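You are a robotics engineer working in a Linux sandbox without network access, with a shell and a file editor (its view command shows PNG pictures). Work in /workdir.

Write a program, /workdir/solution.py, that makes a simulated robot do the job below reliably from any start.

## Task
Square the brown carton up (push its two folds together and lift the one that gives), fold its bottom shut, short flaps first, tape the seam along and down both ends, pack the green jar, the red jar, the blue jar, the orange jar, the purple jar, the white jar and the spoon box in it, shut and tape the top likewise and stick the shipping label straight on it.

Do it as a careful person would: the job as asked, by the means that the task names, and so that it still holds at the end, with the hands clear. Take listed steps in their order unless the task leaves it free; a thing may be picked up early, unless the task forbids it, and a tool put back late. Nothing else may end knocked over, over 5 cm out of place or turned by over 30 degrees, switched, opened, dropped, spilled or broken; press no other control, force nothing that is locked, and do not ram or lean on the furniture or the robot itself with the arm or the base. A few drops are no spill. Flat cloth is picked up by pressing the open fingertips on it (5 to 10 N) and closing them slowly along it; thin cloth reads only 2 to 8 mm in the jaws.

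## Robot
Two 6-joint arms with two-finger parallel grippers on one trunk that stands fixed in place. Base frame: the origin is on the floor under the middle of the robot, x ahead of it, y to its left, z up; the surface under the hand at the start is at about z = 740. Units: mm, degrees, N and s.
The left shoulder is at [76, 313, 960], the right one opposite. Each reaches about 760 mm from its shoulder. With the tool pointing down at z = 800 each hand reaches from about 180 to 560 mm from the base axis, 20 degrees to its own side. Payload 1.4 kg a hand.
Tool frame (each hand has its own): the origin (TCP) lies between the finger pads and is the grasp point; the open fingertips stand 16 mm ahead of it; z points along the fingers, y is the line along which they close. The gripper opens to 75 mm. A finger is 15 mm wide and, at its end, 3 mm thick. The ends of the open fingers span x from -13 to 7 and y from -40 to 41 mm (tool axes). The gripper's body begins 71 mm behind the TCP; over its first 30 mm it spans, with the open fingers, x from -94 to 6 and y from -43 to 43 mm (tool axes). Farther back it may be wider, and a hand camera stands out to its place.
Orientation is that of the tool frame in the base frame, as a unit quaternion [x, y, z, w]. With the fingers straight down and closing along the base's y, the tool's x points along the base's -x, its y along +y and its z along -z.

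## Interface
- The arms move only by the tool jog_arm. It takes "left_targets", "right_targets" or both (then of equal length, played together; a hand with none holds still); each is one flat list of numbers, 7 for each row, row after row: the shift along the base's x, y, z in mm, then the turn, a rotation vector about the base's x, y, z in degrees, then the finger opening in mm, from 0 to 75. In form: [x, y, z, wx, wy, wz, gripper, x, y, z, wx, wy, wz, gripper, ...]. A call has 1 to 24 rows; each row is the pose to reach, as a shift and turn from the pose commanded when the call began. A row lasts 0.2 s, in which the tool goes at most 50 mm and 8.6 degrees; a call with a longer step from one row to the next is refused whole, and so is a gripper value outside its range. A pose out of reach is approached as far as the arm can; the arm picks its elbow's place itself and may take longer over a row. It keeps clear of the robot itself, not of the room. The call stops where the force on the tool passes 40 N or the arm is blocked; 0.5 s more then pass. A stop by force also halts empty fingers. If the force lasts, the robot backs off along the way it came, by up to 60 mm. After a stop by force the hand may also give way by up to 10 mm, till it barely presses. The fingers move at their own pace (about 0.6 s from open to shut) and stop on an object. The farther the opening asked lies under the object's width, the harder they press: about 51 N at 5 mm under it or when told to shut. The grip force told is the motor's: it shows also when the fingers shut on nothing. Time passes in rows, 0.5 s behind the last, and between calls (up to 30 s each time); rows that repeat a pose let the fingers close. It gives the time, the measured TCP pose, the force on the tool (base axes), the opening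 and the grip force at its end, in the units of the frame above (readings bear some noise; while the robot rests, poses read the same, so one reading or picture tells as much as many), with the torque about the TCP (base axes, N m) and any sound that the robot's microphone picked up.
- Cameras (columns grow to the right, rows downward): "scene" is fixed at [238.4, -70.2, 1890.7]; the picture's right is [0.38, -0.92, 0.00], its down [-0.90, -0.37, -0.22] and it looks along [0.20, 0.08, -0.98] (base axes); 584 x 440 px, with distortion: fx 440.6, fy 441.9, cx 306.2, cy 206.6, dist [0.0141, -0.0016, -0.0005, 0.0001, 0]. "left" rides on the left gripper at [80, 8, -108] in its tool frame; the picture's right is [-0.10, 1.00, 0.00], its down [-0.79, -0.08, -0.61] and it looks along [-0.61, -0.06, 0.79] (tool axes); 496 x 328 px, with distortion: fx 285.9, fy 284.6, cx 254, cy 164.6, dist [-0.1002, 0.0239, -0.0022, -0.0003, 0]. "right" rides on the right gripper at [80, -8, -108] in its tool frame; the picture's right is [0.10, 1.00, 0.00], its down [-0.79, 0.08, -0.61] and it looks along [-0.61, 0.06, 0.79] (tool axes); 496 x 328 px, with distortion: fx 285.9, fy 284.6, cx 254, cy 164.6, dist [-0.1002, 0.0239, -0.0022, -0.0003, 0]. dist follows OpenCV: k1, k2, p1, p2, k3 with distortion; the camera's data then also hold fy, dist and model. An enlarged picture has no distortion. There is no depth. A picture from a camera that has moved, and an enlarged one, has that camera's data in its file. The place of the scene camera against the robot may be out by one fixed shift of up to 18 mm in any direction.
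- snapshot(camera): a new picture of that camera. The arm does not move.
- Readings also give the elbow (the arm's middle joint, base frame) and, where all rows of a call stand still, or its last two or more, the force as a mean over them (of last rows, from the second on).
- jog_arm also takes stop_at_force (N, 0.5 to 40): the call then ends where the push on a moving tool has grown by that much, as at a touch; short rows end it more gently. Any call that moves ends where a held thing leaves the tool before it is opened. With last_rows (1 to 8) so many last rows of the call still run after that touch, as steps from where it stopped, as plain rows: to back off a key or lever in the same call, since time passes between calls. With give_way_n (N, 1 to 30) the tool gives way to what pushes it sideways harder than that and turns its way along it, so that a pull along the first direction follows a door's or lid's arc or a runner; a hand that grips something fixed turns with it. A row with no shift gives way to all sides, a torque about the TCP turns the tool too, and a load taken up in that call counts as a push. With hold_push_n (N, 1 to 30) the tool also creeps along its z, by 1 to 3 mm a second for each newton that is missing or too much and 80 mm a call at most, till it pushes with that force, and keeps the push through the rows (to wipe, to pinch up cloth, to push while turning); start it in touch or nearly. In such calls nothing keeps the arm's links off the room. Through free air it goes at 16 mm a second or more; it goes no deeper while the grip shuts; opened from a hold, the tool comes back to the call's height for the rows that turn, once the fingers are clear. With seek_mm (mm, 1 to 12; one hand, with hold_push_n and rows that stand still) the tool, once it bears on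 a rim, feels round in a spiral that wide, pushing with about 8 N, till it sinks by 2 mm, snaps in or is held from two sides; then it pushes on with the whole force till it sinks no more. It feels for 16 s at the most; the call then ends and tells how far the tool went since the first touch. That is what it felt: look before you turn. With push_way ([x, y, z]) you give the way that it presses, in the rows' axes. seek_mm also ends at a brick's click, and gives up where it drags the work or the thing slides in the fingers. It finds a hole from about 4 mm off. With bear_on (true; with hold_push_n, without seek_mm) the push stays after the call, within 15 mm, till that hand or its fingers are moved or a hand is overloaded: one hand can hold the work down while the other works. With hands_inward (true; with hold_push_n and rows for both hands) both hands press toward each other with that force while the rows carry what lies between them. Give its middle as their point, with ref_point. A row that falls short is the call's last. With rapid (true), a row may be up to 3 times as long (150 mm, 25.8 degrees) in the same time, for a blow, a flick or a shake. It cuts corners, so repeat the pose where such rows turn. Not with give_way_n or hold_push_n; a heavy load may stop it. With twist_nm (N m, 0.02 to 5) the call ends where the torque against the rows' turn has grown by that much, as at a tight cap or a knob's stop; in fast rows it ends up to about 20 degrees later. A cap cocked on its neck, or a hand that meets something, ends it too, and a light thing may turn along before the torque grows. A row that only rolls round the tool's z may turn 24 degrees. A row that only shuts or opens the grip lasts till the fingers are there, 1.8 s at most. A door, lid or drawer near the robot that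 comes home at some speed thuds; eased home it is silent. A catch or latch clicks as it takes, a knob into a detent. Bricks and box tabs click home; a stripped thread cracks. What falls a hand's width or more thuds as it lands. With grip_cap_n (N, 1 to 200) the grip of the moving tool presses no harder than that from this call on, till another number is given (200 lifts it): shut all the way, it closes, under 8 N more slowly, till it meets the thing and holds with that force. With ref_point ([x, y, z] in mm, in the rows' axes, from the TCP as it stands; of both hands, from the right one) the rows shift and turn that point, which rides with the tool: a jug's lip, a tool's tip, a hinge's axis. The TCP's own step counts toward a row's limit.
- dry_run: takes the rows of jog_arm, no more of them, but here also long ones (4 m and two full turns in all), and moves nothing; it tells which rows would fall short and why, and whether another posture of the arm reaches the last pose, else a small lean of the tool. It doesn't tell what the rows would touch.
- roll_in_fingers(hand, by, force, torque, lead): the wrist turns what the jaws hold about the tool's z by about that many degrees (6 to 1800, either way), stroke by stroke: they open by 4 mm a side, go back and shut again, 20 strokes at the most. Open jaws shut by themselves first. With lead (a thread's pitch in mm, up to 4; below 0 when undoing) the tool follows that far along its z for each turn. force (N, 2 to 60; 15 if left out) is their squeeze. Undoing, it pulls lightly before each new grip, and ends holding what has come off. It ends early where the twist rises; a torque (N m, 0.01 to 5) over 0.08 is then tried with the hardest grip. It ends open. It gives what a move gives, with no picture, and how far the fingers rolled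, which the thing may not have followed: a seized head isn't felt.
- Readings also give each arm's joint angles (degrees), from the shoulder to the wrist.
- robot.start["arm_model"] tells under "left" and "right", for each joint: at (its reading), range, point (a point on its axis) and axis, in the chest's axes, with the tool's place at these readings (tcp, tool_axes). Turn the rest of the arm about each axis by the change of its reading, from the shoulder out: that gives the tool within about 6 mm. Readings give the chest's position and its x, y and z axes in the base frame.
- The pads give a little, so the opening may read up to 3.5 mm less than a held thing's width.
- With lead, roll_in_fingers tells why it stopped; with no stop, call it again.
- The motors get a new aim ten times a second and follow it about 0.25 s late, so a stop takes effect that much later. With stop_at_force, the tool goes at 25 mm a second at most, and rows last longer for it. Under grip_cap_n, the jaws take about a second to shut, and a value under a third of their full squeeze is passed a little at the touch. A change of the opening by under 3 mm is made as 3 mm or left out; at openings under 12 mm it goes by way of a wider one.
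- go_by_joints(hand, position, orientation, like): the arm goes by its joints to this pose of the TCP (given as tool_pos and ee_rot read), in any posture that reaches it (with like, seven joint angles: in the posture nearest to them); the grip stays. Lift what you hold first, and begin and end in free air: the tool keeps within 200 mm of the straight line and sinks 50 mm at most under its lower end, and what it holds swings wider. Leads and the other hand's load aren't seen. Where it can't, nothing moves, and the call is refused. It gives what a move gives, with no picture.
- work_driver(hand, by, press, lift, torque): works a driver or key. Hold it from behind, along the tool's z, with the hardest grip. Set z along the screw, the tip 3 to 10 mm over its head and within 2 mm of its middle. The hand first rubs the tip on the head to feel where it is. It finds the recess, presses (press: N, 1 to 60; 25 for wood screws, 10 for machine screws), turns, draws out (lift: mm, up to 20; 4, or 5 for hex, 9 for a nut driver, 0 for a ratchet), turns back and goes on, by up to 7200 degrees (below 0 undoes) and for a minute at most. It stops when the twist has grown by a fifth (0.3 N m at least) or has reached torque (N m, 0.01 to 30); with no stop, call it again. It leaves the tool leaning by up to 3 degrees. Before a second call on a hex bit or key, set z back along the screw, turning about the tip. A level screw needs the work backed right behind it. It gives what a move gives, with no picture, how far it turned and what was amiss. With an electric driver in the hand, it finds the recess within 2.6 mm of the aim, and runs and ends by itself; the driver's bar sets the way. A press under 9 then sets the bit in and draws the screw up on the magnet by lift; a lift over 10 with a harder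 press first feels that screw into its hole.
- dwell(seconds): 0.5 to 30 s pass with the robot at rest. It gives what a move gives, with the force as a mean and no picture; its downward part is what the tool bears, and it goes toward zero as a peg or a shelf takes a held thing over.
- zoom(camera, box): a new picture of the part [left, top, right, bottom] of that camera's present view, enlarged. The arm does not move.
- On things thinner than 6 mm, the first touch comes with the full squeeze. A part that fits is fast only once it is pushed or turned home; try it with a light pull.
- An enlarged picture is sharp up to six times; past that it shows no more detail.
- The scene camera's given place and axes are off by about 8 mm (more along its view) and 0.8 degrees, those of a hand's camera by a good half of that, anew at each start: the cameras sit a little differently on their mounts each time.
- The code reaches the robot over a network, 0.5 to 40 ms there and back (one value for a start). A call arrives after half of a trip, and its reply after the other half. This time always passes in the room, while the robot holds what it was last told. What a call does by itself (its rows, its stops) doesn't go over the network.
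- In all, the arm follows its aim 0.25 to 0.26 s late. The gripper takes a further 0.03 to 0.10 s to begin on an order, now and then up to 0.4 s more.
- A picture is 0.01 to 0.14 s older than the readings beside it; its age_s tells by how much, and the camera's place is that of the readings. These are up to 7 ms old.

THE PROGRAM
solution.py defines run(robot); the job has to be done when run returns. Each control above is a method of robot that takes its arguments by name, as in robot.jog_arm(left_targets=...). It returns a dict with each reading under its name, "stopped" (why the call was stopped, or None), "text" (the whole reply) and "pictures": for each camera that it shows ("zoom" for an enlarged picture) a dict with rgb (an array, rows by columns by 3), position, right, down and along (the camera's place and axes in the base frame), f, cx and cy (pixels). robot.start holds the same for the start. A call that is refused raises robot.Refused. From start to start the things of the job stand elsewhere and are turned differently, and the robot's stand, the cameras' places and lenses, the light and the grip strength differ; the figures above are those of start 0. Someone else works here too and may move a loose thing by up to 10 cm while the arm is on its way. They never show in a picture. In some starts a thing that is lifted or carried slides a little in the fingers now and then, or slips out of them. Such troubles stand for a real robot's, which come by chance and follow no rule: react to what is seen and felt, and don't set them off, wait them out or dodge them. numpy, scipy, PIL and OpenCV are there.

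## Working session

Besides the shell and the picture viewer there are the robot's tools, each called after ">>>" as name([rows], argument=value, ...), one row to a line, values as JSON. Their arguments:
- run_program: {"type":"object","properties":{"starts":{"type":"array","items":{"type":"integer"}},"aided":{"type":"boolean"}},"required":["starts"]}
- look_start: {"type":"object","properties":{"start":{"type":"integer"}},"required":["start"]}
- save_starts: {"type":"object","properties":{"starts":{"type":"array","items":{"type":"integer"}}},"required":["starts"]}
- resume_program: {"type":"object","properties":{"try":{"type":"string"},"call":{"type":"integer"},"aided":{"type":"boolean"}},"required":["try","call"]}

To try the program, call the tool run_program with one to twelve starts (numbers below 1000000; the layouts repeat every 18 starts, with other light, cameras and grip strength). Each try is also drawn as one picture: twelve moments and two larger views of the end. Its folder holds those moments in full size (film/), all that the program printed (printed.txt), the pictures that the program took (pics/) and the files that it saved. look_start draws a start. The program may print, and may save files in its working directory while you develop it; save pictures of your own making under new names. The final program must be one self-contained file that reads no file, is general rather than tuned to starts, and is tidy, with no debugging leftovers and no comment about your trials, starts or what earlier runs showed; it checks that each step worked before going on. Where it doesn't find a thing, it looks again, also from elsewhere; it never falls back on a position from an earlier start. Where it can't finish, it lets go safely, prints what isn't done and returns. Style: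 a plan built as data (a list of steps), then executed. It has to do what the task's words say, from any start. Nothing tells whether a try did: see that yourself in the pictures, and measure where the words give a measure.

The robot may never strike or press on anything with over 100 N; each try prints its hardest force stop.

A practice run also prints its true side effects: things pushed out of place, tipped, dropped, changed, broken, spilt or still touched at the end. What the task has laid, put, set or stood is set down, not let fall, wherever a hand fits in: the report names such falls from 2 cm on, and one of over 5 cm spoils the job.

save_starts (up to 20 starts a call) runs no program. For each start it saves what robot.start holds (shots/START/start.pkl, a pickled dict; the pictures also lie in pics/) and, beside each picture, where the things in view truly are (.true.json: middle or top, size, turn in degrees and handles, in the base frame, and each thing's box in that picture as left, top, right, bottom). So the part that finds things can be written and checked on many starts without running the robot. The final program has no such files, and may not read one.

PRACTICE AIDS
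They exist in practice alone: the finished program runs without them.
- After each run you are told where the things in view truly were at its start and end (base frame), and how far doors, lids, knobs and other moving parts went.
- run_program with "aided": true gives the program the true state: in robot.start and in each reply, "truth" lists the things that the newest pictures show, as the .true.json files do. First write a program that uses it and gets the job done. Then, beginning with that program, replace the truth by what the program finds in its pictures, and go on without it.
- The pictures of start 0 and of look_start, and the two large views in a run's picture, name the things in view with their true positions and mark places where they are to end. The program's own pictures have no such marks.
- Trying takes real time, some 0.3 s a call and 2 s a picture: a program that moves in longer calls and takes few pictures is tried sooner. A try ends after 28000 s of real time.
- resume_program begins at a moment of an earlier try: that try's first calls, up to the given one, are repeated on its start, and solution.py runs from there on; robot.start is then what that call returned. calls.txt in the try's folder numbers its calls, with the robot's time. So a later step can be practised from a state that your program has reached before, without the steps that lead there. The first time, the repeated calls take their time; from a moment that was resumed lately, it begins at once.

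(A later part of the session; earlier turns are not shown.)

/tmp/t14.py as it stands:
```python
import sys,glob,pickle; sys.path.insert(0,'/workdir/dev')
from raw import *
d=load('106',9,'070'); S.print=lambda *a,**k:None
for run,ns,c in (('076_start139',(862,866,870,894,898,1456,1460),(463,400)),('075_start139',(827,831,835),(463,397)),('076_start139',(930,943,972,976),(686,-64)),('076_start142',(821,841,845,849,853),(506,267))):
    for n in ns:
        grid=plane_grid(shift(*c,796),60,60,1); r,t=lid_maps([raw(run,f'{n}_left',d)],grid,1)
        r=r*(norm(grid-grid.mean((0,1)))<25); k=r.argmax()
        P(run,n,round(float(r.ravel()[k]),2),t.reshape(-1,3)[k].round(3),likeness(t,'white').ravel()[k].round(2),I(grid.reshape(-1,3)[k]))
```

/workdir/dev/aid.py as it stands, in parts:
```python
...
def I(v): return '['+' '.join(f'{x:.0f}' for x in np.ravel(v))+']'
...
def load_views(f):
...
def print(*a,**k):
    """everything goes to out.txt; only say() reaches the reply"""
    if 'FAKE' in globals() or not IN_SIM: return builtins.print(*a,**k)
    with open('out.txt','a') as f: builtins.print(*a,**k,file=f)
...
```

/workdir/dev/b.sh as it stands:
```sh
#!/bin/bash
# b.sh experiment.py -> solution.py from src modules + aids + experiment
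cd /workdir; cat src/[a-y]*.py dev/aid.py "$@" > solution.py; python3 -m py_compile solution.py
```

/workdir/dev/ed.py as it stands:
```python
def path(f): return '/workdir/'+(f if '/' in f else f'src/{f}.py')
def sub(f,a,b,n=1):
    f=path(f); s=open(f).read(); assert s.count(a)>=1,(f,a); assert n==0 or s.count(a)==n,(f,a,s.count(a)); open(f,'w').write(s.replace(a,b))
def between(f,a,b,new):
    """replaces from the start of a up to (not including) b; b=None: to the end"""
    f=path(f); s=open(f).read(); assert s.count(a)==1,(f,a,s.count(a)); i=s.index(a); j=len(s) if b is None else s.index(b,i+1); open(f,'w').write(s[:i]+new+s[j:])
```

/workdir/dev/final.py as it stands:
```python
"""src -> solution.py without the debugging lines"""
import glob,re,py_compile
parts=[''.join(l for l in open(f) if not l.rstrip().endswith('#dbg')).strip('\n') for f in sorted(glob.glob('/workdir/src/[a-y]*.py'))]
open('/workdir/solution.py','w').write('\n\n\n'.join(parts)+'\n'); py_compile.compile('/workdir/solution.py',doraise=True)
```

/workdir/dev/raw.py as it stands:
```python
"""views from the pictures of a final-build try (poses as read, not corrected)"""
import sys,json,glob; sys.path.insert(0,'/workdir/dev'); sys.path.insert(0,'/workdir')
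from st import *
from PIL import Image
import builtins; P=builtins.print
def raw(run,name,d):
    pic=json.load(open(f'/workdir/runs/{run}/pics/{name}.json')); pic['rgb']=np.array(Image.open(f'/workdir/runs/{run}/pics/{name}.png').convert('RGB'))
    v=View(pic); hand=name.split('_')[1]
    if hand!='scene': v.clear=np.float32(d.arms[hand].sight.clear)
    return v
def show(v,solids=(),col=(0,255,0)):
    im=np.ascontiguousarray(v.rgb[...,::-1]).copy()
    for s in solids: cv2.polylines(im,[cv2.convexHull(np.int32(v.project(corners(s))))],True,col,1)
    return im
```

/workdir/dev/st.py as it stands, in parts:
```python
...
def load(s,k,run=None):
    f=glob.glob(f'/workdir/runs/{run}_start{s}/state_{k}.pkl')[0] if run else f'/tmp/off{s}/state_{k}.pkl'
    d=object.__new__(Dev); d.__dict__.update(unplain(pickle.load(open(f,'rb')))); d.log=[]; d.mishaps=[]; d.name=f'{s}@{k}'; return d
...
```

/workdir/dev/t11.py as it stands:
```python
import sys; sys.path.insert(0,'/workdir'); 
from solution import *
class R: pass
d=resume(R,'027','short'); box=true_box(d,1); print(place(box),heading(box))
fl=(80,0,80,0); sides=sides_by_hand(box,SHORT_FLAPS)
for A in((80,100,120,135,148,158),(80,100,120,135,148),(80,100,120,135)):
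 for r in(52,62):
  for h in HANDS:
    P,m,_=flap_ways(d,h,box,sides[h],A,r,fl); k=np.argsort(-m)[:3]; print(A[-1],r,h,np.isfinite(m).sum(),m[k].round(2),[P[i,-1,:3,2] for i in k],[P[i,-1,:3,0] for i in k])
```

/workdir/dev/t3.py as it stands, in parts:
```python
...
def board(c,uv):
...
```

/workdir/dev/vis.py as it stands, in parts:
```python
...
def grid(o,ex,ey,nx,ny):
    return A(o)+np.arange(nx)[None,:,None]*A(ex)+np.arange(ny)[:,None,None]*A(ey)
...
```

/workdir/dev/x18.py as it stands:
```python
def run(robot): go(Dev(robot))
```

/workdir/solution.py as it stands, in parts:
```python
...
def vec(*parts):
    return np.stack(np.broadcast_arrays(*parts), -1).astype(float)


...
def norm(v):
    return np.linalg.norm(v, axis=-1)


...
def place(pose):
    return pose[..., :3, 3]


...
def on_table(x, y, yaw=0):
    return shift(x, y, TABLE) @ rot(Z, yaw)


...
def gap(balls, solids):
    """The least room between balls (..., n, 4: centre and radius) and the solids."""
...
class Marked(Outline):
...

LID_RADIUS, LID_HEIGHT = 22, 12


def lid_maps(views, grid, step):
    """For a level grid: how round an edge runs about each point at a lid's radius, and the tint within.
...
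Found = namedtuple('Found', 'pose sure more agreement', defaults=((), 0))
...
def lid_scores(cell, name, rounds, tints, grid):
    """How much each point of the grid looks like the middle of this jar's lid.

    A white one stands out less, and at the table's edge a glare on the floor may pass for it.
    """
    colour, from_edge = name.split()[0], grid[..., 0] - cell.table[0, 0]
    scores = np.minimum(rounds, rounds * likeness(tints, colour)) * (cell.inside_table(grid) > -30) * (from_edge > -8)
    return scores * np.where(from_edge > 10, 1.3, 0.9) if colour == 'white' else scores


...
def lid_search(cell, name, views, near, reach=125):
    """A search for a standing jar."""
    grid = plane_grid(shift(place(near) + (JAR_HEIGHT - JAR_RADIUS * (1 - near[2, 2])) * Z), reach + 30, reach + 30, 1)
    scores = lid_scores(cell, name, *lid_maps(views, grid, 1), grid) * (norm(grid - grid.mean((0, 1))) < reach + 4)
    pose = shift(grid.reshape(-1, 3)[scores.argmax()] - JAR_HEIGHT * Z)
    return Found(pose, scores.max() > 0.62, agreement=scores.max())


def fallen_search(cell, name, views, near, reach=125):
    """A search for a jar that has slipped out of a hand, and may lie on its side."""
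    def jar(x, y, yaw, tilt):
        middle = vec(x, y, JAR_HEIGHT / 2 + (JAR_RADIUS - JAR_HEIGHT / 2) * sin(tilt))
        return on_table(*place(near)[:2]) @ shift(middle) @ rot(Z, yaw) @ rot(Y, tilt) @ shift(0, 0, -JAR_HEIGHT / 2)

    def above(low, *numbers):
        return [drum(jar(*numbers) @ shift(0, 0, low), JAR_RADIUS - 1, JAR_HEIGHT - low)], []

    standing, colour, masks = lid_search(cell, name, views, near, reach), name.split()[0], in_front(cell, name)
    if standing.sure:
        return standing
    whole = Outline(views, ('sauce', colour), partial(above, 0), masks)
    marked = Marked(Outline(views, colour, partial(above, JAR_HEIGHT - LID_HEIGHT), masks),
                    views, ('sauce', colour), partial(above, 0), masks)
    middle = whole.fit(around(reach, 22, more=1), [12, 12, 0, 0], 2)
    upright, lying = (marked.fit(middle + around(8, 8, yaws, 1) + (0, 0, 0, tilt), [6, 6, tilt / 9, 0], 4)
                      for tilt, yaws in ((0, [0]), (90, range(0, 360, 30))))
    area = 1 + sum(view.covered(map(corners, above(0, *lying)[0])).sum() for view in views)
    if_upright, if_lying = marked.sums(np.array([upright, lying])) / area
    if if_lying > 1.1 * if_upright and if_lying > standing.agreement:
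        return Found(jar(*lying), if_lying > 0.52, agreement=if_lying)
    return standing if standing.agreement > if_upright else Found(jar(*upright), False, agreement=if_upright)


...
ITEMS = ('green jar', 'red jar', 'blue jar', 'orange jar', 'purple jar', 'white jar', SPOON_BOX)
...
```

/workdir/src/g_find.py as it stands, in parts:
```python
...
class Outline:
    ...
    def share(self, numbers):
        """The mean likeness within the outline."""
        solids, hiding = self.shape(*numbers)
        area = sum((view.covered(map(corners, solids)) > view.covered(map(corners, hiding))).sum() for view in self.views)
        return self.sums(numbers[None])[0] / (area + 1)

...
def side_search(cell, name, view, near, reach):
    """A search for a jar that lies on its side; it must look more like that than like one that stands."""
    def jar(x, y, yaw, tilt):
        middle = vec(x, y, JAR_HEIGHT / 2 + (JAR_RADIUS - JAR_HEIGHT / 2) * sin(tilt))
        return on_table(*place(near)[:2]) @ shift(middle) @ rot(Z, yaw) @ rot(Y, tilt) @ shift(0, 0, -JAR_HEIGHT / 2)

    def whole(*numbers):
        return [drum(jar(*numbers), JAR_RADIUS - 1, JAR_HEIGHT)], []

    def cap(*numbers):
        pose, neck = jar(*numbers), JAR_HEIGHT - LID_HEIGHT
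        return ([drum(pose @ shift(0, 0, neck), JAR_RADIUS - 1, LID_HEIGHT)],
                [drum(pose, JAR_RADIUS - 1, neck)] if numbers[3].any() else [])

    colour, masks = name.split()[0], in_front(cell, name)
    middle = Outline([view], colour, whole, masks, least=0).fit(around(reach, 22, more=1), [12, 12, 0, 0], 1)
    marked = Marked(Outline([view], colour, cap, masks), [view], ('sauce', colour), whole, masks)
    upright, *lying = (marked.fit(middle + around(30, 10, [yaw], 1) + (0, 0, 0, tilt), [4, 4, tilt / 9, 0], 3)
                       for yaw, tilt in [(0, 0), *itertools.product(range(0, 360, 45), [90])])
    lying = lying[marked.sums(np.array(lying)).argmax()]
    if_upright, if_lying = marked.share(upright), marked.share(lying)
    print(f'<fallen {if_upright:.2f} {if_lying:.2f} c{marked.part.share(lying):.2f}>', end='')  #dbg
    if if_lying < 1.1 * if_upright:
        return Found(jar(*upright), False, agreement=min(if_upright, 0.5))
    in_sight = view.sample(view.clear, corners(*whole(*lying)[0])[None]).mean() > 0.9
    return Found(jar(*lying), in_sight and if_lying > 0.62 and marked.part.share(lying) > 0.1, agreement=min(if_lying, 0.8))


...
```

```bash
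cd /workdir; dev/b.sh dev/x18.py; sed -i 's/t.reshape(-1,3)\[k\].round(3)/I(1000*t.reshape(-1,3)[k])/' /tmp/t14.py; timeout 100 python3 /tmp/t14.py | head -10; cp dev/final_075.py solution.py; grep -n "def board_solid" -A6 src/*.py; sed -n 96,165p src/h_survey.py
```

```text
076_start139 862 0.74 [56 79 -81] -0.02 [452 394 796]
076_start139 866 0.52 [54 64 -48] 0.81 [467 403 796]
076_start139 870 0.7 [56 78 -80] 0.0 [453 395 796]
076_start139 894 0.7 [55 78 -80] 0.0 [452 394 796]
076_start139 898 0.51 [57 64 -50] 0.74 [467 403 796]
076_start139 1456 0.73 [25 16 -10] 1.0 [464 408 796]
076_start139 1460 0.62 [39 33 -30] 1.0 [464 395 796]
075_start139 827 0.78 [53 71 -80] 0.0 [452 394 796]
075_start139 831 0.65 [46 55 -40] 0.98 [461 394 796]
075_start139 835 0.71 [30 20 14] 1.0 [463 395 796]
src/h_survey.py:13:def board_solid(foot, spare=0):
src/h_survey.py-14-    """The leaning instruction board and the room behind it, from the middle of its foot."""
src/h_survey.py-15-    half = BOARD_SIZE[1] / 2 + 5 + 10 * spare
src/h_survey.py-16-    return block(foot @ rot(Y, -BOARD_LEAN), (0, -half, -250), (BOARD_SIZE[0] + spare, half, spare))
src/h_survey.py-17-
src/h_survey.py-18-
src/h_survey.py-19-def flat_middle(cell):
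def map_clutter(cell, views):
    """Blocks round whatever else stands on the goods' side of the table."""
    grid = plane_grid(shift(flat_middle(cell) + vec(120, 440, 55)), 260, 300, 5)
    odd = seen = 0
    for view in views:
        free = view.clear * (1 - grown(view.covered(map(corners, cell.solids('table', 'unknown'))), 4))
        weight = view.sample(free, grid) * unit(place(view.pose) - grid)[..., 2] ** 4
        odd, seen = odd + weight * (norm(view.sample(view.tints(), grid)[..., :2]) > 0.15), seen + weight
    patches, count = ndimage.label(ndimage.binary_opening(odd > 0.6 * seen + 0.05, iterations=2))
    spans = [(points.min(0), points.max(0)) for number in range(count) if len(points := grid[patches == number + 1]) > 120]
    return [block(np.eye(4), (*low[:2] - 5, TABLE), (*high[:2] + 5, TABLE + HIGHEST_THING - 8)) for low, high in spans]


def near_edge(cell, views):
    """How far ahead the table begins: the line across it along which most views show an edge."""
    ahead = np.arange(140, flat_middle(cell)[0] - 70, 2)
    lines = vec(ahead[:, None], np.arange(-400, 501, 30), TABLE)
    worth = 0
    for view in views:
        bare = 1 - grown(view.covered(map(corners, cell.solids('table', 'unknown', 'board'))), 3)
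        support, lengths = view.trace(view.edges() * bare[..., None], lines)
        worth = worth + ((support - 0.25) * lengths).sum(-1)
    return ahead[worth.argmax()]


def survey(cell):
    """Finds the tape gun, the label, the goods and what else stands near them."""
    middle = flat_middle(cell)
    cell.set_thing(GUN, shift(middle + GUN_GUESS + GUN_LEVEL * Z))
    find_gun(cell)
    cell.set_thing(FEEDER, shift(middle + LABEL_GUESS + LABEL_LEVEL * Z))
    find_label(cell)
    cell.table = np.array([(near_edge(cell, cell.survey.views), middle[1] - 200),
                           (place(cell.board)[0] + 120, middle[1] + 540)])
    views, region = scan_goods(cell)
    grid = plane_grid(region @ shift(0, 0, JAR_HEIGHT), 320, 400, 2)
    rounds, tints = lid_maps(cell.survey.views + views, grid, 2)
    for name in ITEMS[:-1]:
        scores = lid_scores(cell, name, rounds, tints, grid)
        print(name, round(scores.max(), 2), end=' ')  #dbg
        cell.set_thing(name, shift(grid.reshape(-1, 3)[scores.argmax()] - JAR_HEIGHT * Z))
        if scores.max() < 0.5:
            find_item(cell, name)
    found = item_search(cell, SPOON_BOX)(views, region, 330)
    cell.set_thing(SPOON_BOX, found.pose)
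    if not found.sure:
        find_item(cell, SPOON_BOX)
    cell.things['clutter'] = map_clutter(cell, views)
    points = np.vstack([cell.points(name) for name in (FEEDER, *ITEMS)])[:, :2]
    cell.table = np.array([(near_edge(cell, cell.survey.views + views), points[:, 1].min()), points.max(0) + 25])
    del cell.things['unknown']


def touch_table(cell, hand, wish):
    """Presses the fingertips lightly on a bare spot near the wished one, and tells the joints' readings there."""
    c = choices(x=range(200, 620, 20), y=range(-500, 501, 20))
    spots = on_table(c.x, c.y, atan2(c.y - BASE[hand][1], c.x - BASE[hand][0]))
    costs = np.where(cell.inside_table(place(spots)) > 25, norm(place(spots) - wish) / 150, np.inf)
    above, near = cell.choose(hand, spots @ shift(0, 0, vec(70, 5)) @ DOWN @ shift(-TOUCH_POINT), 0, costs).way
    cell.travel(hand, above, 0)
    expect(not cell.move(speed=5, hold=1, stop_at_force=22, **{hand: Aim(near)}), 'something is in the way')
    friction = max(0, -cell.felt(hand)[2])
    print('friction', round(friction, 1), end=' ')  #dbg
    expect(cell.press(hand, -Z, friction + 5, most=20) < 20, 'the fingertips did not meet the table')
    joints = cell.arms[hand].joints
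    print('touch', hand, at(cell.arms[hand].pose, TOUCH_POINT))  #dbg
    cell.move(speed=20, **{hand: Aim(above)})
    return hand, joints
```

```bash
cd /workdir; cat > /tmp/e.py <<'E'
import sys; sys.path.insert(0,'/workdir/dev')
from ed import *
sub('g_find',"LID_RADIUS, LID_HEIGHT = 22, 12\n","LID_RADIUS, LID_HEIGHT = 22, 12\nSHADE = vec(0.02, 0.03, -0.04)\n")
sub('g_find','''    A white one stands out less, and at the table's edge a glare on the floor may pass for it.
''','''    A white one stands out less, and a glare on the floor or a drawing on the board may pass for it.
''')
sub('g_find','''    return scores * np.where(from_edge > 10, 1.3, 0.9) if colour == 'white' else scores
''','''    if colour != 'white':
        return scores
    off_board = gap(np.dstack([grid, 0 * from_edge])[:, :, None], cell.things['board']) > 12
    return scores * np.where(from_edge > 10, 1.3, 0.9) * off_board
''')
sub('g_find','''    """A search for a standing jar."""''','''    """A search for a standing jar. Where it is expected, it may also stand in the hand's shade."""''')
sub('g_find','''    scores = lid_scores(cell, name, *lid_maps(views, grid, 1), grid) * (norm(grid - grid.mean((0, 1))) < reach + 4)
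''','''    (rounds, tints), off = lid_maps(views, grid, 1), norm(grid - grid.mean((0, 1)))
    scores = np.maximum(lid_scores(cell, name, rounds, tints, grid) * (off < reach + 4),
                        lid_scores(cell, name, rounds, tints - SHADE, grid) * (off < 15) * 0.9)
''')
sub('g_find','''    """A search for a jar that has slipped out of a hand, and may lie on its side."""
    standing = lid_search(cell, name, views, near, reach)
    if standing.sure:
''','''    """A search for a jar that has slipped out of a hand, and may lie on its side; a white one then does not show."""
    standing = lid_search(cell, name, views, near, reach)
    if standing.sure or name.startswith('white'):
''')
E
python3 /tmp/e.py; dev/b.sh dev/x18.py; cat > /tmp/t15.py <<'E'
import sys,glob,pickle; sys.path.insert(0,'/workdir/dev')
from raw import *
S.print=lambda *a,**k:None
B={}
for r in sorted(glob.glob('runs/0[67]*_start*/views.pkl'))[::-1]:
    s=int(r.split('start')[1].split('/')[0])
    if s%18 in B: continue
    try: vs=[v for v in load_views(r) if hasattr(v,'cell') and 'white jar' in v.cell['things'] and 'clutter' in v.cell['things']]
    except Exception as e: continue
    if not vs: continue
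    th=vs[0].cell['things']; B[s%18]=th['board']
    P(s%18,[int(gap(np.r_[place(th[n][0].pose)[:2],796,0][None],th['board'])) for n in ITEMS[:-1] if n in th],end=' | ')
    if len(B)>=12 and 13 in B: break
P(); P('poster',[int(gap(np.array([[x,y,796,0.]]),B[13])) for x,y in((678,-60),(666,-4),(692,-70),(690,-60))])
d=load('106',9,'070')
for n in list(d.things):
    if n not in('table','robot'): del d.things[n]
d.things['board']=B[13]; d.table=np.array([[150,-600],[900,700]])
for run,ns,c in (('076_start139',(862,866,870,894,898,1456,1460),(453,397)),('075_start139',(827,831,835),(453,397)),('076_start139',(930,935,939,943,967,972,976,1001,1006,1010,1014),(680,-60))):
    for n in ns:
        f=lid_search(d,'white jar',[raw(run,f'{n}_left',d)],on_table(*c))
        P(n,f.sure,round(float(f.agreement),2),I(place(f.pose))[:2],end=' | ')
E
time timeout 150 python3 /tmp/t15.py; cp dev/final_075.py solution.py
```

```text
9 [327, 336, 200, 190, 58, 264] | 3 [308, 397, 216, 102, 125, 238] | 1 [367, 420, 361, 295, 80, 189] | 0 [286, 307, 71, 177, 113, 217] | 6 [386, 399, 190, 329, 75, 233] | 16 [405, 279, 70, 105, 85, 327] | 15 [88, 422, 397, 319, 252, 224] | 14 [375, 292, 91, 50, 181, 88] | 11 [336, 432, 188, 290, 74, 201] | 10 [344, 437, 240, 293, 122, 167] | 4 [270, 487, 238, 132, 374, 345] | 17 [369, 292, 104, 445, 71, 370] | 12 [390, 322, 371, 256, 84, 170] | 8 [206, 325, 183, 79, 101, 360] | 7 [364, 160, 257, 357, 74, 74] | 5 [120, 207, 232, 105, 71, 74] | 2 [240, 190, 63, 296, 366, 75] | 13 [456, 426, 289, 336, 164, 242] | 
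poster [7, 16, -3, -2]
862 True 0.85 [4 | 866 False 0.58 [4 | 870 True 0.82 [4 | 894 True 0.82 [4 | 898 False 0.59 [4 | 1456 True 0.94 [4 | 1460 True 0.81 [4 | 827 True 0.91 [4 | 831 True 0.83 [4 | 835 True 0.93 [4 | 930 False 0.28 [6 | 935 False 0.43 [6 | 939 False 0.22 [6 | 943 False 0.34 [6 | 967 False 0.3 [6 | 972 False 0.3 [6 | 976 False 0.49 [6 | 1001 False 0.28 [6 | 1006 False 0.41 [6 | 1010 False 0.4 [6 | 1014 False 0.34 [6 | real	0m35.969s
user	0m33.494s
sys	0m2.581s
```

```bash
cd /workdir; cat > /tmp/e.py <<'E'
import sys; sys.path.insert(0,'/workdir/dev')
from ed import *
sub('g_find',"cell.things['board']) > 12","cell.things['board']) > LID_RADIUS")
sub('g_find','''    return Found(jar(*lying), in_sight and if_lying > 0.62 and marked.part.share(lying) > 0.1, agreement=min(if_lying, 0.8))
''','''    sure = in_sight and if_lying > 0.62 and marked.part.share(lying) > 0.1
    return Found(jar(*lying), sure, agreement=min(if_lying, 0.8))
''')
E
python3 /tmp/e.py; dev/b.sh dev/x18.py; timeout 60 python3 /tmp/t11.py 2 && timeout 60 python3 /tmp/t15.py | tail -1; echo; python3 dev/final.py; python3 dev/lint.py | grep -v "unused local"; awk 'length>125 {print NR": "length": "$0}' solution.py; grep -n "dbg\|print(" solution.py; python3 -c "import solution; print(len(solution.PLAN))"
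```

```text
862 True 0.85 [4 | 866 False 0.58 [4 | 870 True 0.82 [4 | 894 True 0.82 [4 | 898 False 0.59 [4 | 1456 True 0.94 [4 | 1460 True 0.81 [4 | 827 True 0.91 [4 | 831 True 0.83 [4 | 835 True 0.93 [4 | 930 False 0.22 [7 | 935 False 0.25 [6 | 939 False 0.16 [6 | 943 False 0.19 [6 | 967 False 0.18 [6 | 972 False 0.19 [6 | 976 False 0.22 [6 | 1001 False 0.18 [6 | 1006 False 0.21 [6 | 1010 False 0.2 [6 | 1014 False 0.23 [6 | 
undefined scored in top
3160 lines; long: 7 cell attrs: []
402: 126:                   + joint_torques(self.hand, frames, at(tool @ inv(self.load.grasp), self.load.middle), self.load.weight * Z))
698: 126:         blocked = [(a, b) for a, b in edges if not roomy(np.linspace(nodes[a], nodes[b], 5 + int(lengths[a, b] / 1.5))).all()]
1417: 130:     return outline_search(cell, 'carton', 'card', lambda base, opened: (sleeve_solids(base, opened if angle > 10 else angle), []),
1458: 126:         return Found(moved(near, *numbers[:3]), support > 0.38, numbers[3:] + (0, *cell.upper), frame.worth(numbers[None])[0])
1720: 126:     """Touches the table near and far with each hand, which settles the fingertips' heights; a touch too early is left out."""
2005: 126:     for offset, pair in itertools.product(HUG_OFFSETS[:None if slides(cell) else 1], (SHORT_FLAPS, LONG_FLAPS)[:1 + upright]):
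2567: 130:     nudged = [solid for other in packed for solid in item_solids(other, floor(cell.box) @ shift(3.5, 0, 0) @ planned_seat(other))]
3148:            print(f'{step.name}: {trouble}')
3158:            print('Not done:', '; '.join(step.name for step in PLAN[number:]))
3160:    print('The carton is packed, taped and labelled.')
21
```

```bash
cd /workdir; cp solution.py dev/final_077.py
```

```text
(no output)
```

>>> run_program(starts=[145,146,147,148,149,150,151,152,153,154,155,156])

```text
start 145: the program ran to its end; ended at 2009 s after 959 calls; force stops 0; side effects: none; picture: runs/077_start145/film.png
truly, at the start (base frame, mm): brown carton middle [440.0, 66.0, 742.0], turned -81.0 degrees; green jar middle [291.0, 191.0, 768.0], turned -155.0 degrees; brown carton inside top [401.0, 60.0, 818.0], turned -81.0 degrees; red jar middle [297.0, 366.0, 768.0], turned -118.0 degrees; blue jar middle [317.0, 278.0, 768.0], turned -106.0 degrees; orange jar middle [409.0, 305.0, 768.0], turned 154.0 degrees; purple jar middle [590.0, 89.0, 768.0], turned 136.0 degrees; white jar middle [652.0, 331.0, 768.0], turned -111.0 degrees; spoon box middle [526.0, 259.0, 756.0], turned 46.0 degrees; shipping label middle [589.0, -420.0, 815.0], turned -101.0 degrees; brown carton front bottom flap middle [357.0, 54.0, 742.0], turned to 0.0 degrees (shut 90.0, open 0.0); brown carton back bottom flap middle [380.0, -95.0, 751.0], turned to 0.0 degrees (shut 90.0, open 0.0); brown carton left bottom flap middle [356.0, 89.0, 748.0], turned to 0.0 degrees (shut 90.0, open 0.0); brown carton right bottom flap middle [389.0, -129.0, 744.0], turned to -0.0 degrees (shut 90.0, open 0.0); brown carton back wall middle [463.0, -82.0, 751.0],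 turned to 178.0 degrees (shut 90.0, open 0.0); brown carton left wall middle [435.0, 101.0, 748.0], turned to 2.0 degrees (shut 90.0, open 0.0)
truly, at the end (base frame, mm): brown carton middle [456.0, 10.0, 787.0], turned -33.0 degrees; shipping label middle [398.0, -83.0, 835.0], turned -124.0 degrees; red tape gun middle [471.0, -272.0, 769.0], turned 5.0 degrees; brown carton back top flap middle [398.0, -89.0, 833.0], turned to 90.3 degrees (shut 90.0, open 0.0); brown carton back wall middle [377.0, -121.0, 787.0], turned to 92.0 degrees (shut 90.0, open 0.0); red baby shorts middle [484.0, 520.0, 768.0], its own corners (two of the hem, then the upper outer ends) [[466.0, 465.0, 745.0], [430.0, 536.0, 745.0], [488.0, 559.0, 745.0], [520.0, 564.0, 746.0]], the middle of its top edge [475.0, 597.0, 773.0], 33% lying open; brown carton right top flap middle [478.0, -97.0, 829.0], turned to 90.0 degrees (shut 90.0, open 0.0); laundry basket middle [488.0, 525.0, 772.0], turned -90.0 degrees; brown carton right wall middle [510.0, -117.0, 787.0], turned to 88.0 degrees (shut 90.0, open 0.0); label feeder middle [615.0, -425.0, 777.0], turned -101.0 degrees; brown carton left top flap middle [355.0, -14.0, 829.0], turned to 90.0 degrees (shut 90.0, open 0.0); brown carton front top flap middle [436.0, -22.0, 833.0], turned to 90.2 degrees (shut 90.0, open 0.0); bearing bush middle [458.0, -610.0, 749.0], turned -90.0 degrees; brown carton left wall middle [323.0, 5.0, 787.0], turned to 88.0 degrees (shut 90.0, open 0.0); thrust washer middle [523.0, -610.0, 743.0], turned -90.0 degrees
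truly, parts that move: brown carton front bottom flap turns from 90 (shut) to 0 (open) degrees: 0 at the start, 0 to 90.3 on the way, 90 at the end; brown carton back bottom flap turns from 90 (shut) to 0 (open) degrees: 0 at the start, 0 to 90.3 on the way, 90 at the end; brown carton left bottom flap turns from 90 (shut) to 0 (open) degrees: 0 at the start, 0 to 161.3 on the way, 89.7 at the end; brown carton right bottom flap turns from 90 (shut) to 0 (open) degrees: -0 at the start, -0 to 159.6 on the way, 89.7 at the end; brown carton back wall turns from 90 (shut) to 0 (open) degrees: 178 at the start, 45 to 178 on the way, 92 at the end; brown carton left wall turns from 90 (shut) to 0 (open) degrees: 2 at the start, 2 to 135 on the way, 88 at the end; brown carton left top flap turns from 90 (shut) to 0 (open) degrees: 0 at the start, -94.5 to 97.9 on the way, 90 at the end; brown carton front top flap turns from 90 (shut) to 0 (open) degrees: 0 at the start, -1.7 to 90.3 on the way, 90.2 at the end
The carton is packed, taped and labelled.

start 146: the program ran to its end; ended at 2277 s after 1029 calls; force stops 0; side effects: none; picture: runs/077_start146/film.png
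truly, at the start (base frame, mm): brown carton middle [398.0, 134.0, 742.0], turned -88.0 degrees; green jar middle [424.0, 298.0, 768.0], turned 104.0 degrees; brown carton inside top [358.0, 132.0, 818.0], turned -88.0 degrees; red jar middle [516.0, 390.0, 768.0], turned -75.0 degrees; blue jar middle [651.0, 327.0, 768.0], turned 139.0 degrees; orange jar middle [404.0, 419.0, 768.0], turned -10.0 degrees; purple jar middle [297.0, 323.0, 768.0], turned -113.0 degrees; white jar middle [608.0, 102.0, 768.0], turned 173.0 degrees; spoon box middle [579.0, 218.0, 756.0], turned 125.0 degrees; shipping label middle [488.0, -379.0, 815.0], turned -89.0 degrees; brown carton back bottom flap middle [320.0, -19.0, 751.0], turned to 0.0 degrees (shut 90.0, open 0.0); brown carton back wall middle [404.0, -16.0, 751.0], turned to 178.0 degrees (shut 90.0, open 0.0); brown carton front bottom flap middle [314.0, 130.0, 742.0], turned to 0.0 degrees (shut 90.0, open 0.0); brown carton left bottom flap middle [317.0, 166.0, 748.0], turned to 0.0 degrees (shut 90.0, open 0.0); brown carton left wall middle [397.0, 169.0, 748.0], turned to 2.0 degrees (shut 90.0, open 0.0); brown carton back top flap middle [488.0, -13.0, 751.0], turned to 0.0 degrees (shut 90.0, open 0.0)
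truly, at the end (base frame, mm): brown carton middle [436.0, 51.0, 787.0], turned -97.0 degrees; green jar middle [333.0, 150.0, 775.0], turned 111.0 degrees; brown carton inside top [360.0, 60.0, 748.0], turned -97.0 degrees; red jar middle [395.0, 140.0, 775.0], turned -98.0 degrees; blue jar middle [337.0, 102.0, 775.0], turned 91.0 degrees; orange jar middle [396.0, 87.0, 775.0], turned -49.0 degrees; purple jar middle [332.0, 51.0, 771.0], turned -165.0 degrees; white jar middle [405.0, 322.0, 768.0], turned -172.0 degrees; spoon box middle [579.0, 218.0, 756.0], turned 125.0 degrees; shipping label middle [488.0, -379.0, 815.0], turned -89.0 degrees; brown carton left top flap middle [376.0, 198.0, 856.0], turned to -45.7 degrees (shut 90.0, open 0.0); red tape gun middle [360.0, -261.0, 769.0], turned 69.0 degrees; brown carton left wall middle [373.0, 171.0, 787.0], turned to 89.5 degrees (shut 90.0, open 0.0); label feeder middle [514.0, -378.0, 777.0], turned -89.0 degrees; brown carton right top flap middle [343.0, -78.0, 856.0], turned to -45.1 degrees (shut 90.0, open 0.0); brown carton back top flap middle [283.0, 69.0, 871.0], turned to -0.3 degrees (shut 90.0, open 0.0)
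truly, parts that move: brown carton back bottom flap turns from 90 (shut) to 0 (open) degrees: 0 at the start, 0 to 90.4 on the way, 90 at the end; brown carton back wall turns from 90 (shut) to 0 (open) degrees: 178 at the start, 45 to 178 on the way, 90.5 at the end; brown carton front bottom flap turns from 90 (shut) to 0 (open) degrees: 0 at the start, 0 to 90.4 on the way, 90.1 at the end; brown carton left bottom flap turns from 90 (shut) to 0 (open) degrees: 0 at the start, 0 to 160 on the way, 89.8 at the end; brown carton left wall turns from 90 (shut) to 0 (open) degrees: 2 at the start, 2 to 135 on the way, 89.5 at the end; brown carton back top flap turns from 90 (shut) to 0 (open) degrees: 0 at the start, -0.3 to 1.3 on the way, -0.3 at the end; brown carton left top flap turns from 90 (shut) to 0 (open) degrees: 0 at the start, -92.8 to 0 on the way, -45.7 at the end; brown carton front top flap turns from 90 (shut) to 0 (open) degrees: 0 at the start, -1.5 to 0.4 on the way, -1.4 at the end
pack the white jar: there is no room for the hands
pack the white jar: the hand missed the white jar
pack the white jar: the hand missed the white jar
pack the white jar: the hand missed the white jar
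pack the white jar: the hand missed the white jar
pack the white jar: the hand missed the white jar
pack the white jar: the white jar is not to be seen
pack the white jar: there is no room for the hands
Not done: pack the white jar; pack the spoon box; raise the short top flaps; fold the top shut; tape the top; stick the label on; put the tape gun back

start 147: the program ran to its end; ended at 2489 s after 1180 calls; force stops 0; side effects: none; picture: runs/077_start147/film.png
truly, at the start (base frame, mm): brown carton middle [267.0, 219.0, 742.0], turned -96.0 degrees; green jar middle [309.0, 398.0, 768.0], turned -144.0 degrees; brown carton inside top [227.0, 223.0, 818.0], turned -96.0 degrees; red jar middle [221.0, 419.0, 768.0], turned 1.0 degrees; blue jar middle [390.0, 338.0, 768.0], turned -163.0 degrees; orange jar middle [511.0, 255.0, 768.0], turned 48.0 degrees; purple jar middle [489.0, 92.0, 768.0], turned 45.0 degrees; white jar middle [408.0, 431.0, 768.0], turned 112.0 degrees; spoon box middle [590.0, 379.0, 756.0], turned -8.0 degrees; shipping label middle [416.0, -333.0, 815.0], turned -88.0 degrees; brown carton back wall middle [251.0, 70.0, 751.0], turned to 178.0 degrees (shut 90.0, open 0.0); brown carton back top flap middle [334.0, 61.0, 751.0], turned to 0.0 degrees (shut 90.0, open 0.0); brown carton back bottom flap middle [167.0, 79.0, 751.0], turned to 0.0 degrees (shut 90.0, open 0.0); brown carton left wall middle [270.0, 253.0, 748.0], turned to 2.0 degrees (shut 90.0, open 0.0); brown carton left bottom flap middle [191.0, 262.0, 748.0], turned to 0.0 degrees (shut 90.0, open 0.0); brown carton left top flap middle [350.0, 245.0, 748.0], turned to -0.0 degrees (shut 90.0, open 0.0)
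truly, at the end (base frame, mm): brown carton middle [484.0, 105.0, 787.0], turned -43.0 degrees; shipping label middle [409.0, 23.0, 835.0], turned 48.0 degrees; label feeder middle [442.0, -332.0, 777.0], turned -88.0 degrees; red tape gun middle [361.0, -175.0, 769.0], turned 6.0 degrees; bearing bush middle [358.0, -510.0, 749.0], turned -90.0 degrees; brown carton left top flap middle [377.0, 99.0, 829.0], turned to 90.0 degrees (shut 90.0, open 0.0); brown carton left wall middle [349.0, 125.0, 787.0], turned to 90.0 degrees (shut 90.0, open 0.0); thrust washer middle [423.0, -510.0, 743.0], turned -90.0 degrees; brown carton front top flap middle [458.0, 77.0, 833.0], turned to 90.2 degrees (shut 90.0, open 0.0); thumb nut middle [353.0, -580.0, 747.0], turned -90.0 degrees; thumb nut middle [418.0, -580.0, 747.0], turned -90.0 degrees; red baby shorts middle [384.0, 620.0, 768.0], its own corners (two of the hem, then the upper outer ends) [[366.0, 565.0, 745.0], [330.0, 636.0, 745.0], [388.0, 659.0, 745.0], [420.0, 665.0, 746.0]], the middle of its top edge [375.0, 698.0, 773.0], 33% lying open; brown carton back top flap middle [405.0, 21.0, 833.0], turned to 90.3 degrees (shut 90.0, open 0.0); laundry basket middle [388.0, 625.0, 772.0], turned -90.0 degrees; mill bowl middle [543.0, -605.0, 790.0], turned -90.0 degrees; brown carton back wall middle [379.0, -8.0, 787.0], turned to 90.0 degrees (shut 90.0, open 0.0)
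truly, parts that move: brown carton back wall turns from 90 (shut) to 0 (open) degrees: 178 at the start, 45 to 178 on the way, 90 at the end; brown carton back top flap turns from 90 (shut) to 0 (open) degrees: 0 at the start, -3.7 to 90.3 on the way, 90.3 at the end; brown carton back bottom flap turns from 90 (shut) to 0 (open) degrees: 0 at the start, -1.3 to 90.5 on the way, 90 at the end; brown carton left wall turns from 90 (shut) to 0 (open) degrees: 2 at the start, 2 to 135 on the way, 90 at the end; brown carton left bottom flap turns from 90 (shut) to 0 (open) degrees: 0 at the start, 0 to 159.8 on the way, 89.7 at the end; brown carton left top flap turns from 90 (shut) to 0 (open) degrees: -0 at the start, -94.3 to 97.8 on the way, 90 at the end; brown carton front bottom flap turns from 90 (shut) to 0 (open) degrees: 0 at the start, -1.5 to 90.5 on the way, 90 at the end; brown carton front top flap turns from 90 (shut) to 0 (open) degrees: -0 at the start, -1.6 to 90.3 on the way, 90.2 at the end
stand it bottom up: stopped in row 4 (left hand): the held thing left the tool; the commanded pose is now the measured one
The carton is packed, taped and labelled.

start 148: the program ran to its end; ended at 2112 s after 1010 calls; force stops 0; side effects: none; picture: runs/077_start148/film.png
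truly, at the start (base frame, mm): brown carton middle [415.0, 54.0, 742.0], turned -78.0 degrees; green jar middle [485.0, 230.0, 768.0], turned -31.0 degrees; brown carton inside top [377.0, 46.0, 818.0], turned -78.0 degrees; red jar middle [351.0, 425.0, 768.0], turned -67.0 degrees; blue jar middle [574.0, 292.0, 768.0], turned 163.0 degrees; orange jar middle [773.0, 245.0, 768.0], turned 43.0 degrees; purple jar middle [373.0, 234.0, 768.0], turned -100.0 degrees; white jar middle [450.0, 319.0, 768.0], turned 18.0 degrees; spoon box middle [664.0, 230.0, 756.0], turned -86.0 degrees; shipping label middle [673.0, -432.0, 815.0], turned -95.0 degrees; brown carton front bottom flap middle [334.0, 37.0, 742.0], turned to 0.0 degrees (shut 90.0, open 0.0); brown carton left bottom flap middle [330.0, 72.0, 748.0], turned to 0.0 degrees (shut 90.0, open 0.0); brown carton back bottom flap middle [365.0, -110.0, 751.0], turned to 0.0 degrees (shut 90.0, open 0.0); brown carton left wall middle [408.0, 89.0, 748.0], turned to 2.0 degrees (shut 90.0, open 0.0); brown carton right bottom flap middle [376.0, -143.0, 744.0], turned to -0.0 degrees (shut 90.0, open 0.0); brown carton back wall middle [447.0, -92.0, 751.0], turned to 178.0 degrees (shut 90.0, open 0.0)
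truly, at the end (base frame, mm): brown carton middle [505.0, -27.0, 787.0], turned -45.0 degrees; shipping label middle [428.0, -100.0, 835.0], turned 43.0 degrees; brown carton back top flap middle [423.0, -108.0, 833.0], turned to 90.3 degrees (shut 90.0, open 0.0); brown carton back wall middle [396.0, -136.0, 787.0], turned to 89.5 degrees (shut 90.0, open 0.0); brown carton right top flap middle [503.0, -133.0, 829.0], turned to 90.0 degrees (shut 90.0, open 0.0); red tape gun middle [513.0, -278.0, 769.0], turned -1.0 degrees; brown carton right wall middle [530.0, -160.0, 787.0], turned to 90.5 degrees (shut 90.0, open 0.0); red baby shorts middle [534.0, 520.0, 768.0], its own corners (two of the hem, then the upper outer ends) [[516.0, 465.0, 745.0], [480.0, 536.0, 745.0], [538.0, 559.0, 745.0], [570.0, 564.0, 746.0]], the middle of its top edge [525.0, 597.0, 773.0], 33% lying open; brown carton front top flap middle [478.0, -54.0, 833.0], turned to 90.2 degrees (shut 90.0, open 0.0); brown carton left top flap middle [398.0, -30.0, 829.0], turned to 90.0 degrees (shut 90.0, open 0.0); laundry basket middle [538.0, 525.0, 772.0], turned -90.0 degrees; bearing bush middle [508.0, -610.0, 749.0], turned -90.0 degrees; brown carton left wall middle [371.0, -3.0, 787.0], turned to 90.5 degrees (shut 90.0, open 0.0)
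truly, parts that move: brown carton front bottom flap turns from 90 (shut) to 0 (open) degrees: 0 at the start, -1.5 to 90.4 on the way, 90 at the end; brown carton left bottom flap turns from 90 (shut) to 0 (open) degrees: 0 at the start, 0 to 163.1 on the way, 89.7 at the end; brown carton back bottom flap turns from 90 (shut) to 0 (open) degrees: 0 at the start, -1.5 to 90.4 on the way, 90 at the end; brown carton left wall turns from 90 (shut) to 0 (open) degrees: 2 at the start, 2 to 135 on the way, 90.5 at the end; brown carton right bottom flap turns from 90 (shut) to 0 (open) degrees: -0 at the start, -0 to 158 on the way, 89.8 at the end; brown carton back wall turns from 90 (shut) to 0 (open) degrees: 178 at the start, 45 to 178 on the way, 89.5 at the end; brown carton left top flap turns from 90 (shut) to 0 (open) degrees: 0 at the start, -92.9 to 96 on the way, 90 at the end; brown carton front top flap turns from 90 (shut) to 0 (open) degrees: 0 at the start, -2.3 to 90.3 on the way, 90.2 at the end
pack the orange jar: the orange jar is no longer where it was
tape the top: the tape did not go down the far end
The carton is packed, taped and labelled.

start 149: the program ran to its end; ended at 2173 s after 1012 calls; force stops 0; side effects: none; picture: runs/077_start149/film.png
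truly, at the start (base frame, mm): brown carton middle [473.0, -45.0, 742.0], turned -90.0 degrees; green jar middle [632.0, 145.0, 768.0], turned -92.0 degrees; brown carton inside top [433.0, -45.0, 818.0], turned -90.0 degrees; red jar middle [600.0, 252.0, 768.0], turned -89.0 degrees; blue jar middle [509.0, 160.0, 768.0], turned -15.0 degrees; orange jar middle [635.0, 65.0, 768.0], turned -56.0 degrees; purple jar middle [677.0, -62.0, 768.0], turned 60.0 degrees; white jar middle [715.0, 159.0, 768.0], turned 30.0 degrees; spoon box middle [494.0, 254.0, 756.0], turned -18.0 degrees; shipping label middle [583.0, -515.0, 815.0], turned -90.0 degrees; brown carton front bottom flap middle [389.0, -45.0, 742.0], turned to 0.0 degrees (shut 90.0, open 0.0); brown carton left bottom flap middle [393.0, -10.0, 748.0], turned to 0.0 degrees (shut 90.0, open 0.0); brown carton back bottom flap middle [389.0, -195.0, 751.0], turned to 0.0 degrees (shut 90.0, open 0.0); brown carton left wall middle [473.0, -10.0, 748.0], turned to 2.0 degrees (shut 90.0, open 0.0); brown carton back wall middle [473.0, -195.0, 751.0], turned to 178.0 degrees (shut 90.0, open 0.0); brown carton front top flap middle [557.0, -45.0, 742.0], turned to 0.0 degrees (shut 90.0, open 0.0)
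truly, at the end (base frame, mm): brown carton middle [498.0, -20.0, 787.0], turned -32.0 degrees; shipping label middle [441.0, -111.0, 835.0], turned -123.0 degrees; brown carton back top flap middle [441.0, -120.0, 833.0], turned to 90.3 degrees (shut 90.0, open 0.0); brown carton back wall middle [421.0, -153.0, 787.0], turned to 91.8 degrees (shut 90.0, open 0.0); red tape gun middle [507.0, -383.0, 769.0], turned 2.0 degrees; red baby shorts middle [534.0, 420.0, 768.0], its own corners (two of the hem, then the upper outer ends) [[516.0, 365.0, 745.0], [480.0, 436.0, 745.0], [538.0, 459.0, 745.0], [570.0, 465.0, 746.0]], the middle of its top edge [525.0, 498.0, 773.0], 33% lying open; laundry basket middle [538.0, 425.0, 772.0], turned -90.0 degrees; brown carton right top flap middle [522.0, -126.0, 829.0], turned to 90.0 degrees (shut 90.0, open 0.0); brown carton left top flap middle [397.0, -47.0, 829.0], turned to 90.0 degrees (shut 90.0, open 0.0); brown carton front top flap middle [478.0, -52.0, 833.0], turned to 90.1 degrees (shut 90.0, open 0.0); brown carton right wall middle [555.0, -145.0, 787.0], turned to 88.2 degrees (shut 90.0, open 0.0); label feeder middle [609.0, -515.0, 777.0], turned -90.0 degrees; brown carton left wall middle [364.0, -28.0, 787.0], turned to 88.2 degrees (shut 90.0, open 0.0)
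truly, parts that move: brown carton front bottom flap turns from 90 (shut) to 0 (open) degrees: 0 at the start, 0 to 90.3 on the way, 90 at the end; brown carton left bottom flap turns from 90 (shut) to 0 (open) degrees: 0 at the start, 0 to 160.6 on the way, 89.7 at the end; brown carton back bottom flap turns from 90 (shut) to 0 (open) degrees: 0 at the start, 0 to 90.3 on the way, 90 at the end; brown carton left wall turns from 90 (shut) to 0 (open) degrees: 2 at the start, 2 to 135 on the way, 88.2 at the end; brown carton back wall turns from 90 (shut) to 0 (open) degrees: 178 at the start, 45 to 178 on the way, 91.8 at the end; brown carton front top flap turns from 90 (shut) to 0 (open) degrees: 0 at the start, -2 to 90.3 on the way, 90.1 at the end; brown carton back top flap turns from 90 (shut) to 0 (open) degrees: 0 at the start, -1.4 to 90.3 on the way, 90.3 at the end; brown carton left top flap turns from 90 (shut) to 0 (open) degrees: 0 at the start, -93.2 to 96.1 on the way, 90 at the end
The carton is packed, taped and labelled.

start 150: the program ran to its end; ended at 4086 s after 2241 calls; force stops 0; side effects: none; picture: runs/077_start150/film.png
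truly, at the start (base frame, mm): brown carton middle [373.0, 5.0, 742.0], turned -90.0 degrees; green jar middle [244.0, 161.0, 768.0], turned 162.0 degrees; brown carton inside top [333.0, 5.0, 818.0], turned -90.0 degrees; blue jar middle [449.0, 180.0, 768.0], turned 134.0 degrees; orange jar middle [317.0, 239.0, 768.0], turned -89.0 degrees; purple jar middle [575.0, 93.0, 768.0], turned -171.0 degrees; white jar middle [446.0, 279.0, 768.0], turned -28.0 degrees; spoon box middle [600.0, 204.0, 756.0], turned 100.0 degrees; shipping label middle [483.0, -465.0, 815.0], turned -90.0 degrees; brown carton back bottom flap middle [289.0, -145.0, 751.0], turned to 0.0 degrees (shut 90.0, open 0.0); brown carton back wall middle [373.0, -145.0, 751.0], turned to 178.0 degrees (shut 90.0, open 0.0); brown carton front bottom flap middle [289.0, 5.0, 742.0], turned to 0.0 degrees (shut 90.0, open 0.0); brown carton right bottom flap middle [293.0, -180.0, 744.0], turned to -0.0 degrees (shut 90.0, open 0.0); brown carton right wall middle [373.0, -180.0, 744.0], turned to 2.0 degrees (shut 90.0, open 0.0); brown carton left bottom flap middle [293.0, 40.0, 748.0], turned to 0.0 degrees (shut 90.0, open 0.0); brown carton left wall middle [373.0, 40.0, 748.0], turned to 2.0 degrees (shut 90.0, open 0.0)
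truly, at the end (base frame, mm): brown carton middle [482.0, 10.0, 787.0], turned -98.0 degrees; green jar middle [392.0, 106.0, 775.0], turned 167.0 degrees; red jar middle [452.0, 90.0, 775.0], turned -33.0 degrees; blue jar middle [367.0, 209.0, 763.0], turned 14.0 degrees; orange jar middle [317.0, 239.0, 768.0], turned -89.0 degrees; white jar middle [447.0, 287.0, 768.0], turned -23.0 degrees; spoon box middle [600.0, 204.0, 756.0], turned 100.0 degrees; shipping label middle [483.0, -465.0, 815.0], turned -90.0 degrees; red tape gun middle [352.0, -381.0, 769.0], turned 63.0 degrees; brown carton left top flap middle [424.0, 155.0, 857.0], turned to -42.8 degrees (shut 90.0, open 0.0); brown carton right top flap middle [388.0, -118.0, 857.0], turned to -42.7 degrees (shut 90.0, open 0.0); red baby shorts middle [434.0, 470.0, 768.0], its own corners (two of the hem, then the upper outer ends) [[416.0, 415.0, 745.0], [380.0, 486.0, 745.0], [438.0, 509.0, 745.0], [470.0, 514.0, 746.0]], the middle of its top edge [425.0, 547.0, 773.0], 33% lying open; laundry basket middle [438.0, 475.0, 772.0], turned -90.0 degrees; label feeder middle [509.0, -465.0, 777.0], turned -90.0 degrees; brown carton left wall middle [421.0, 129.0, 787.0], turned to 87.9 degrees (shut 90.0, open 0.0); brown carton back top flap middle [329.0, 26.0, 871.0], turned to -0.4 degrees (shut 90.0, open 0.0)
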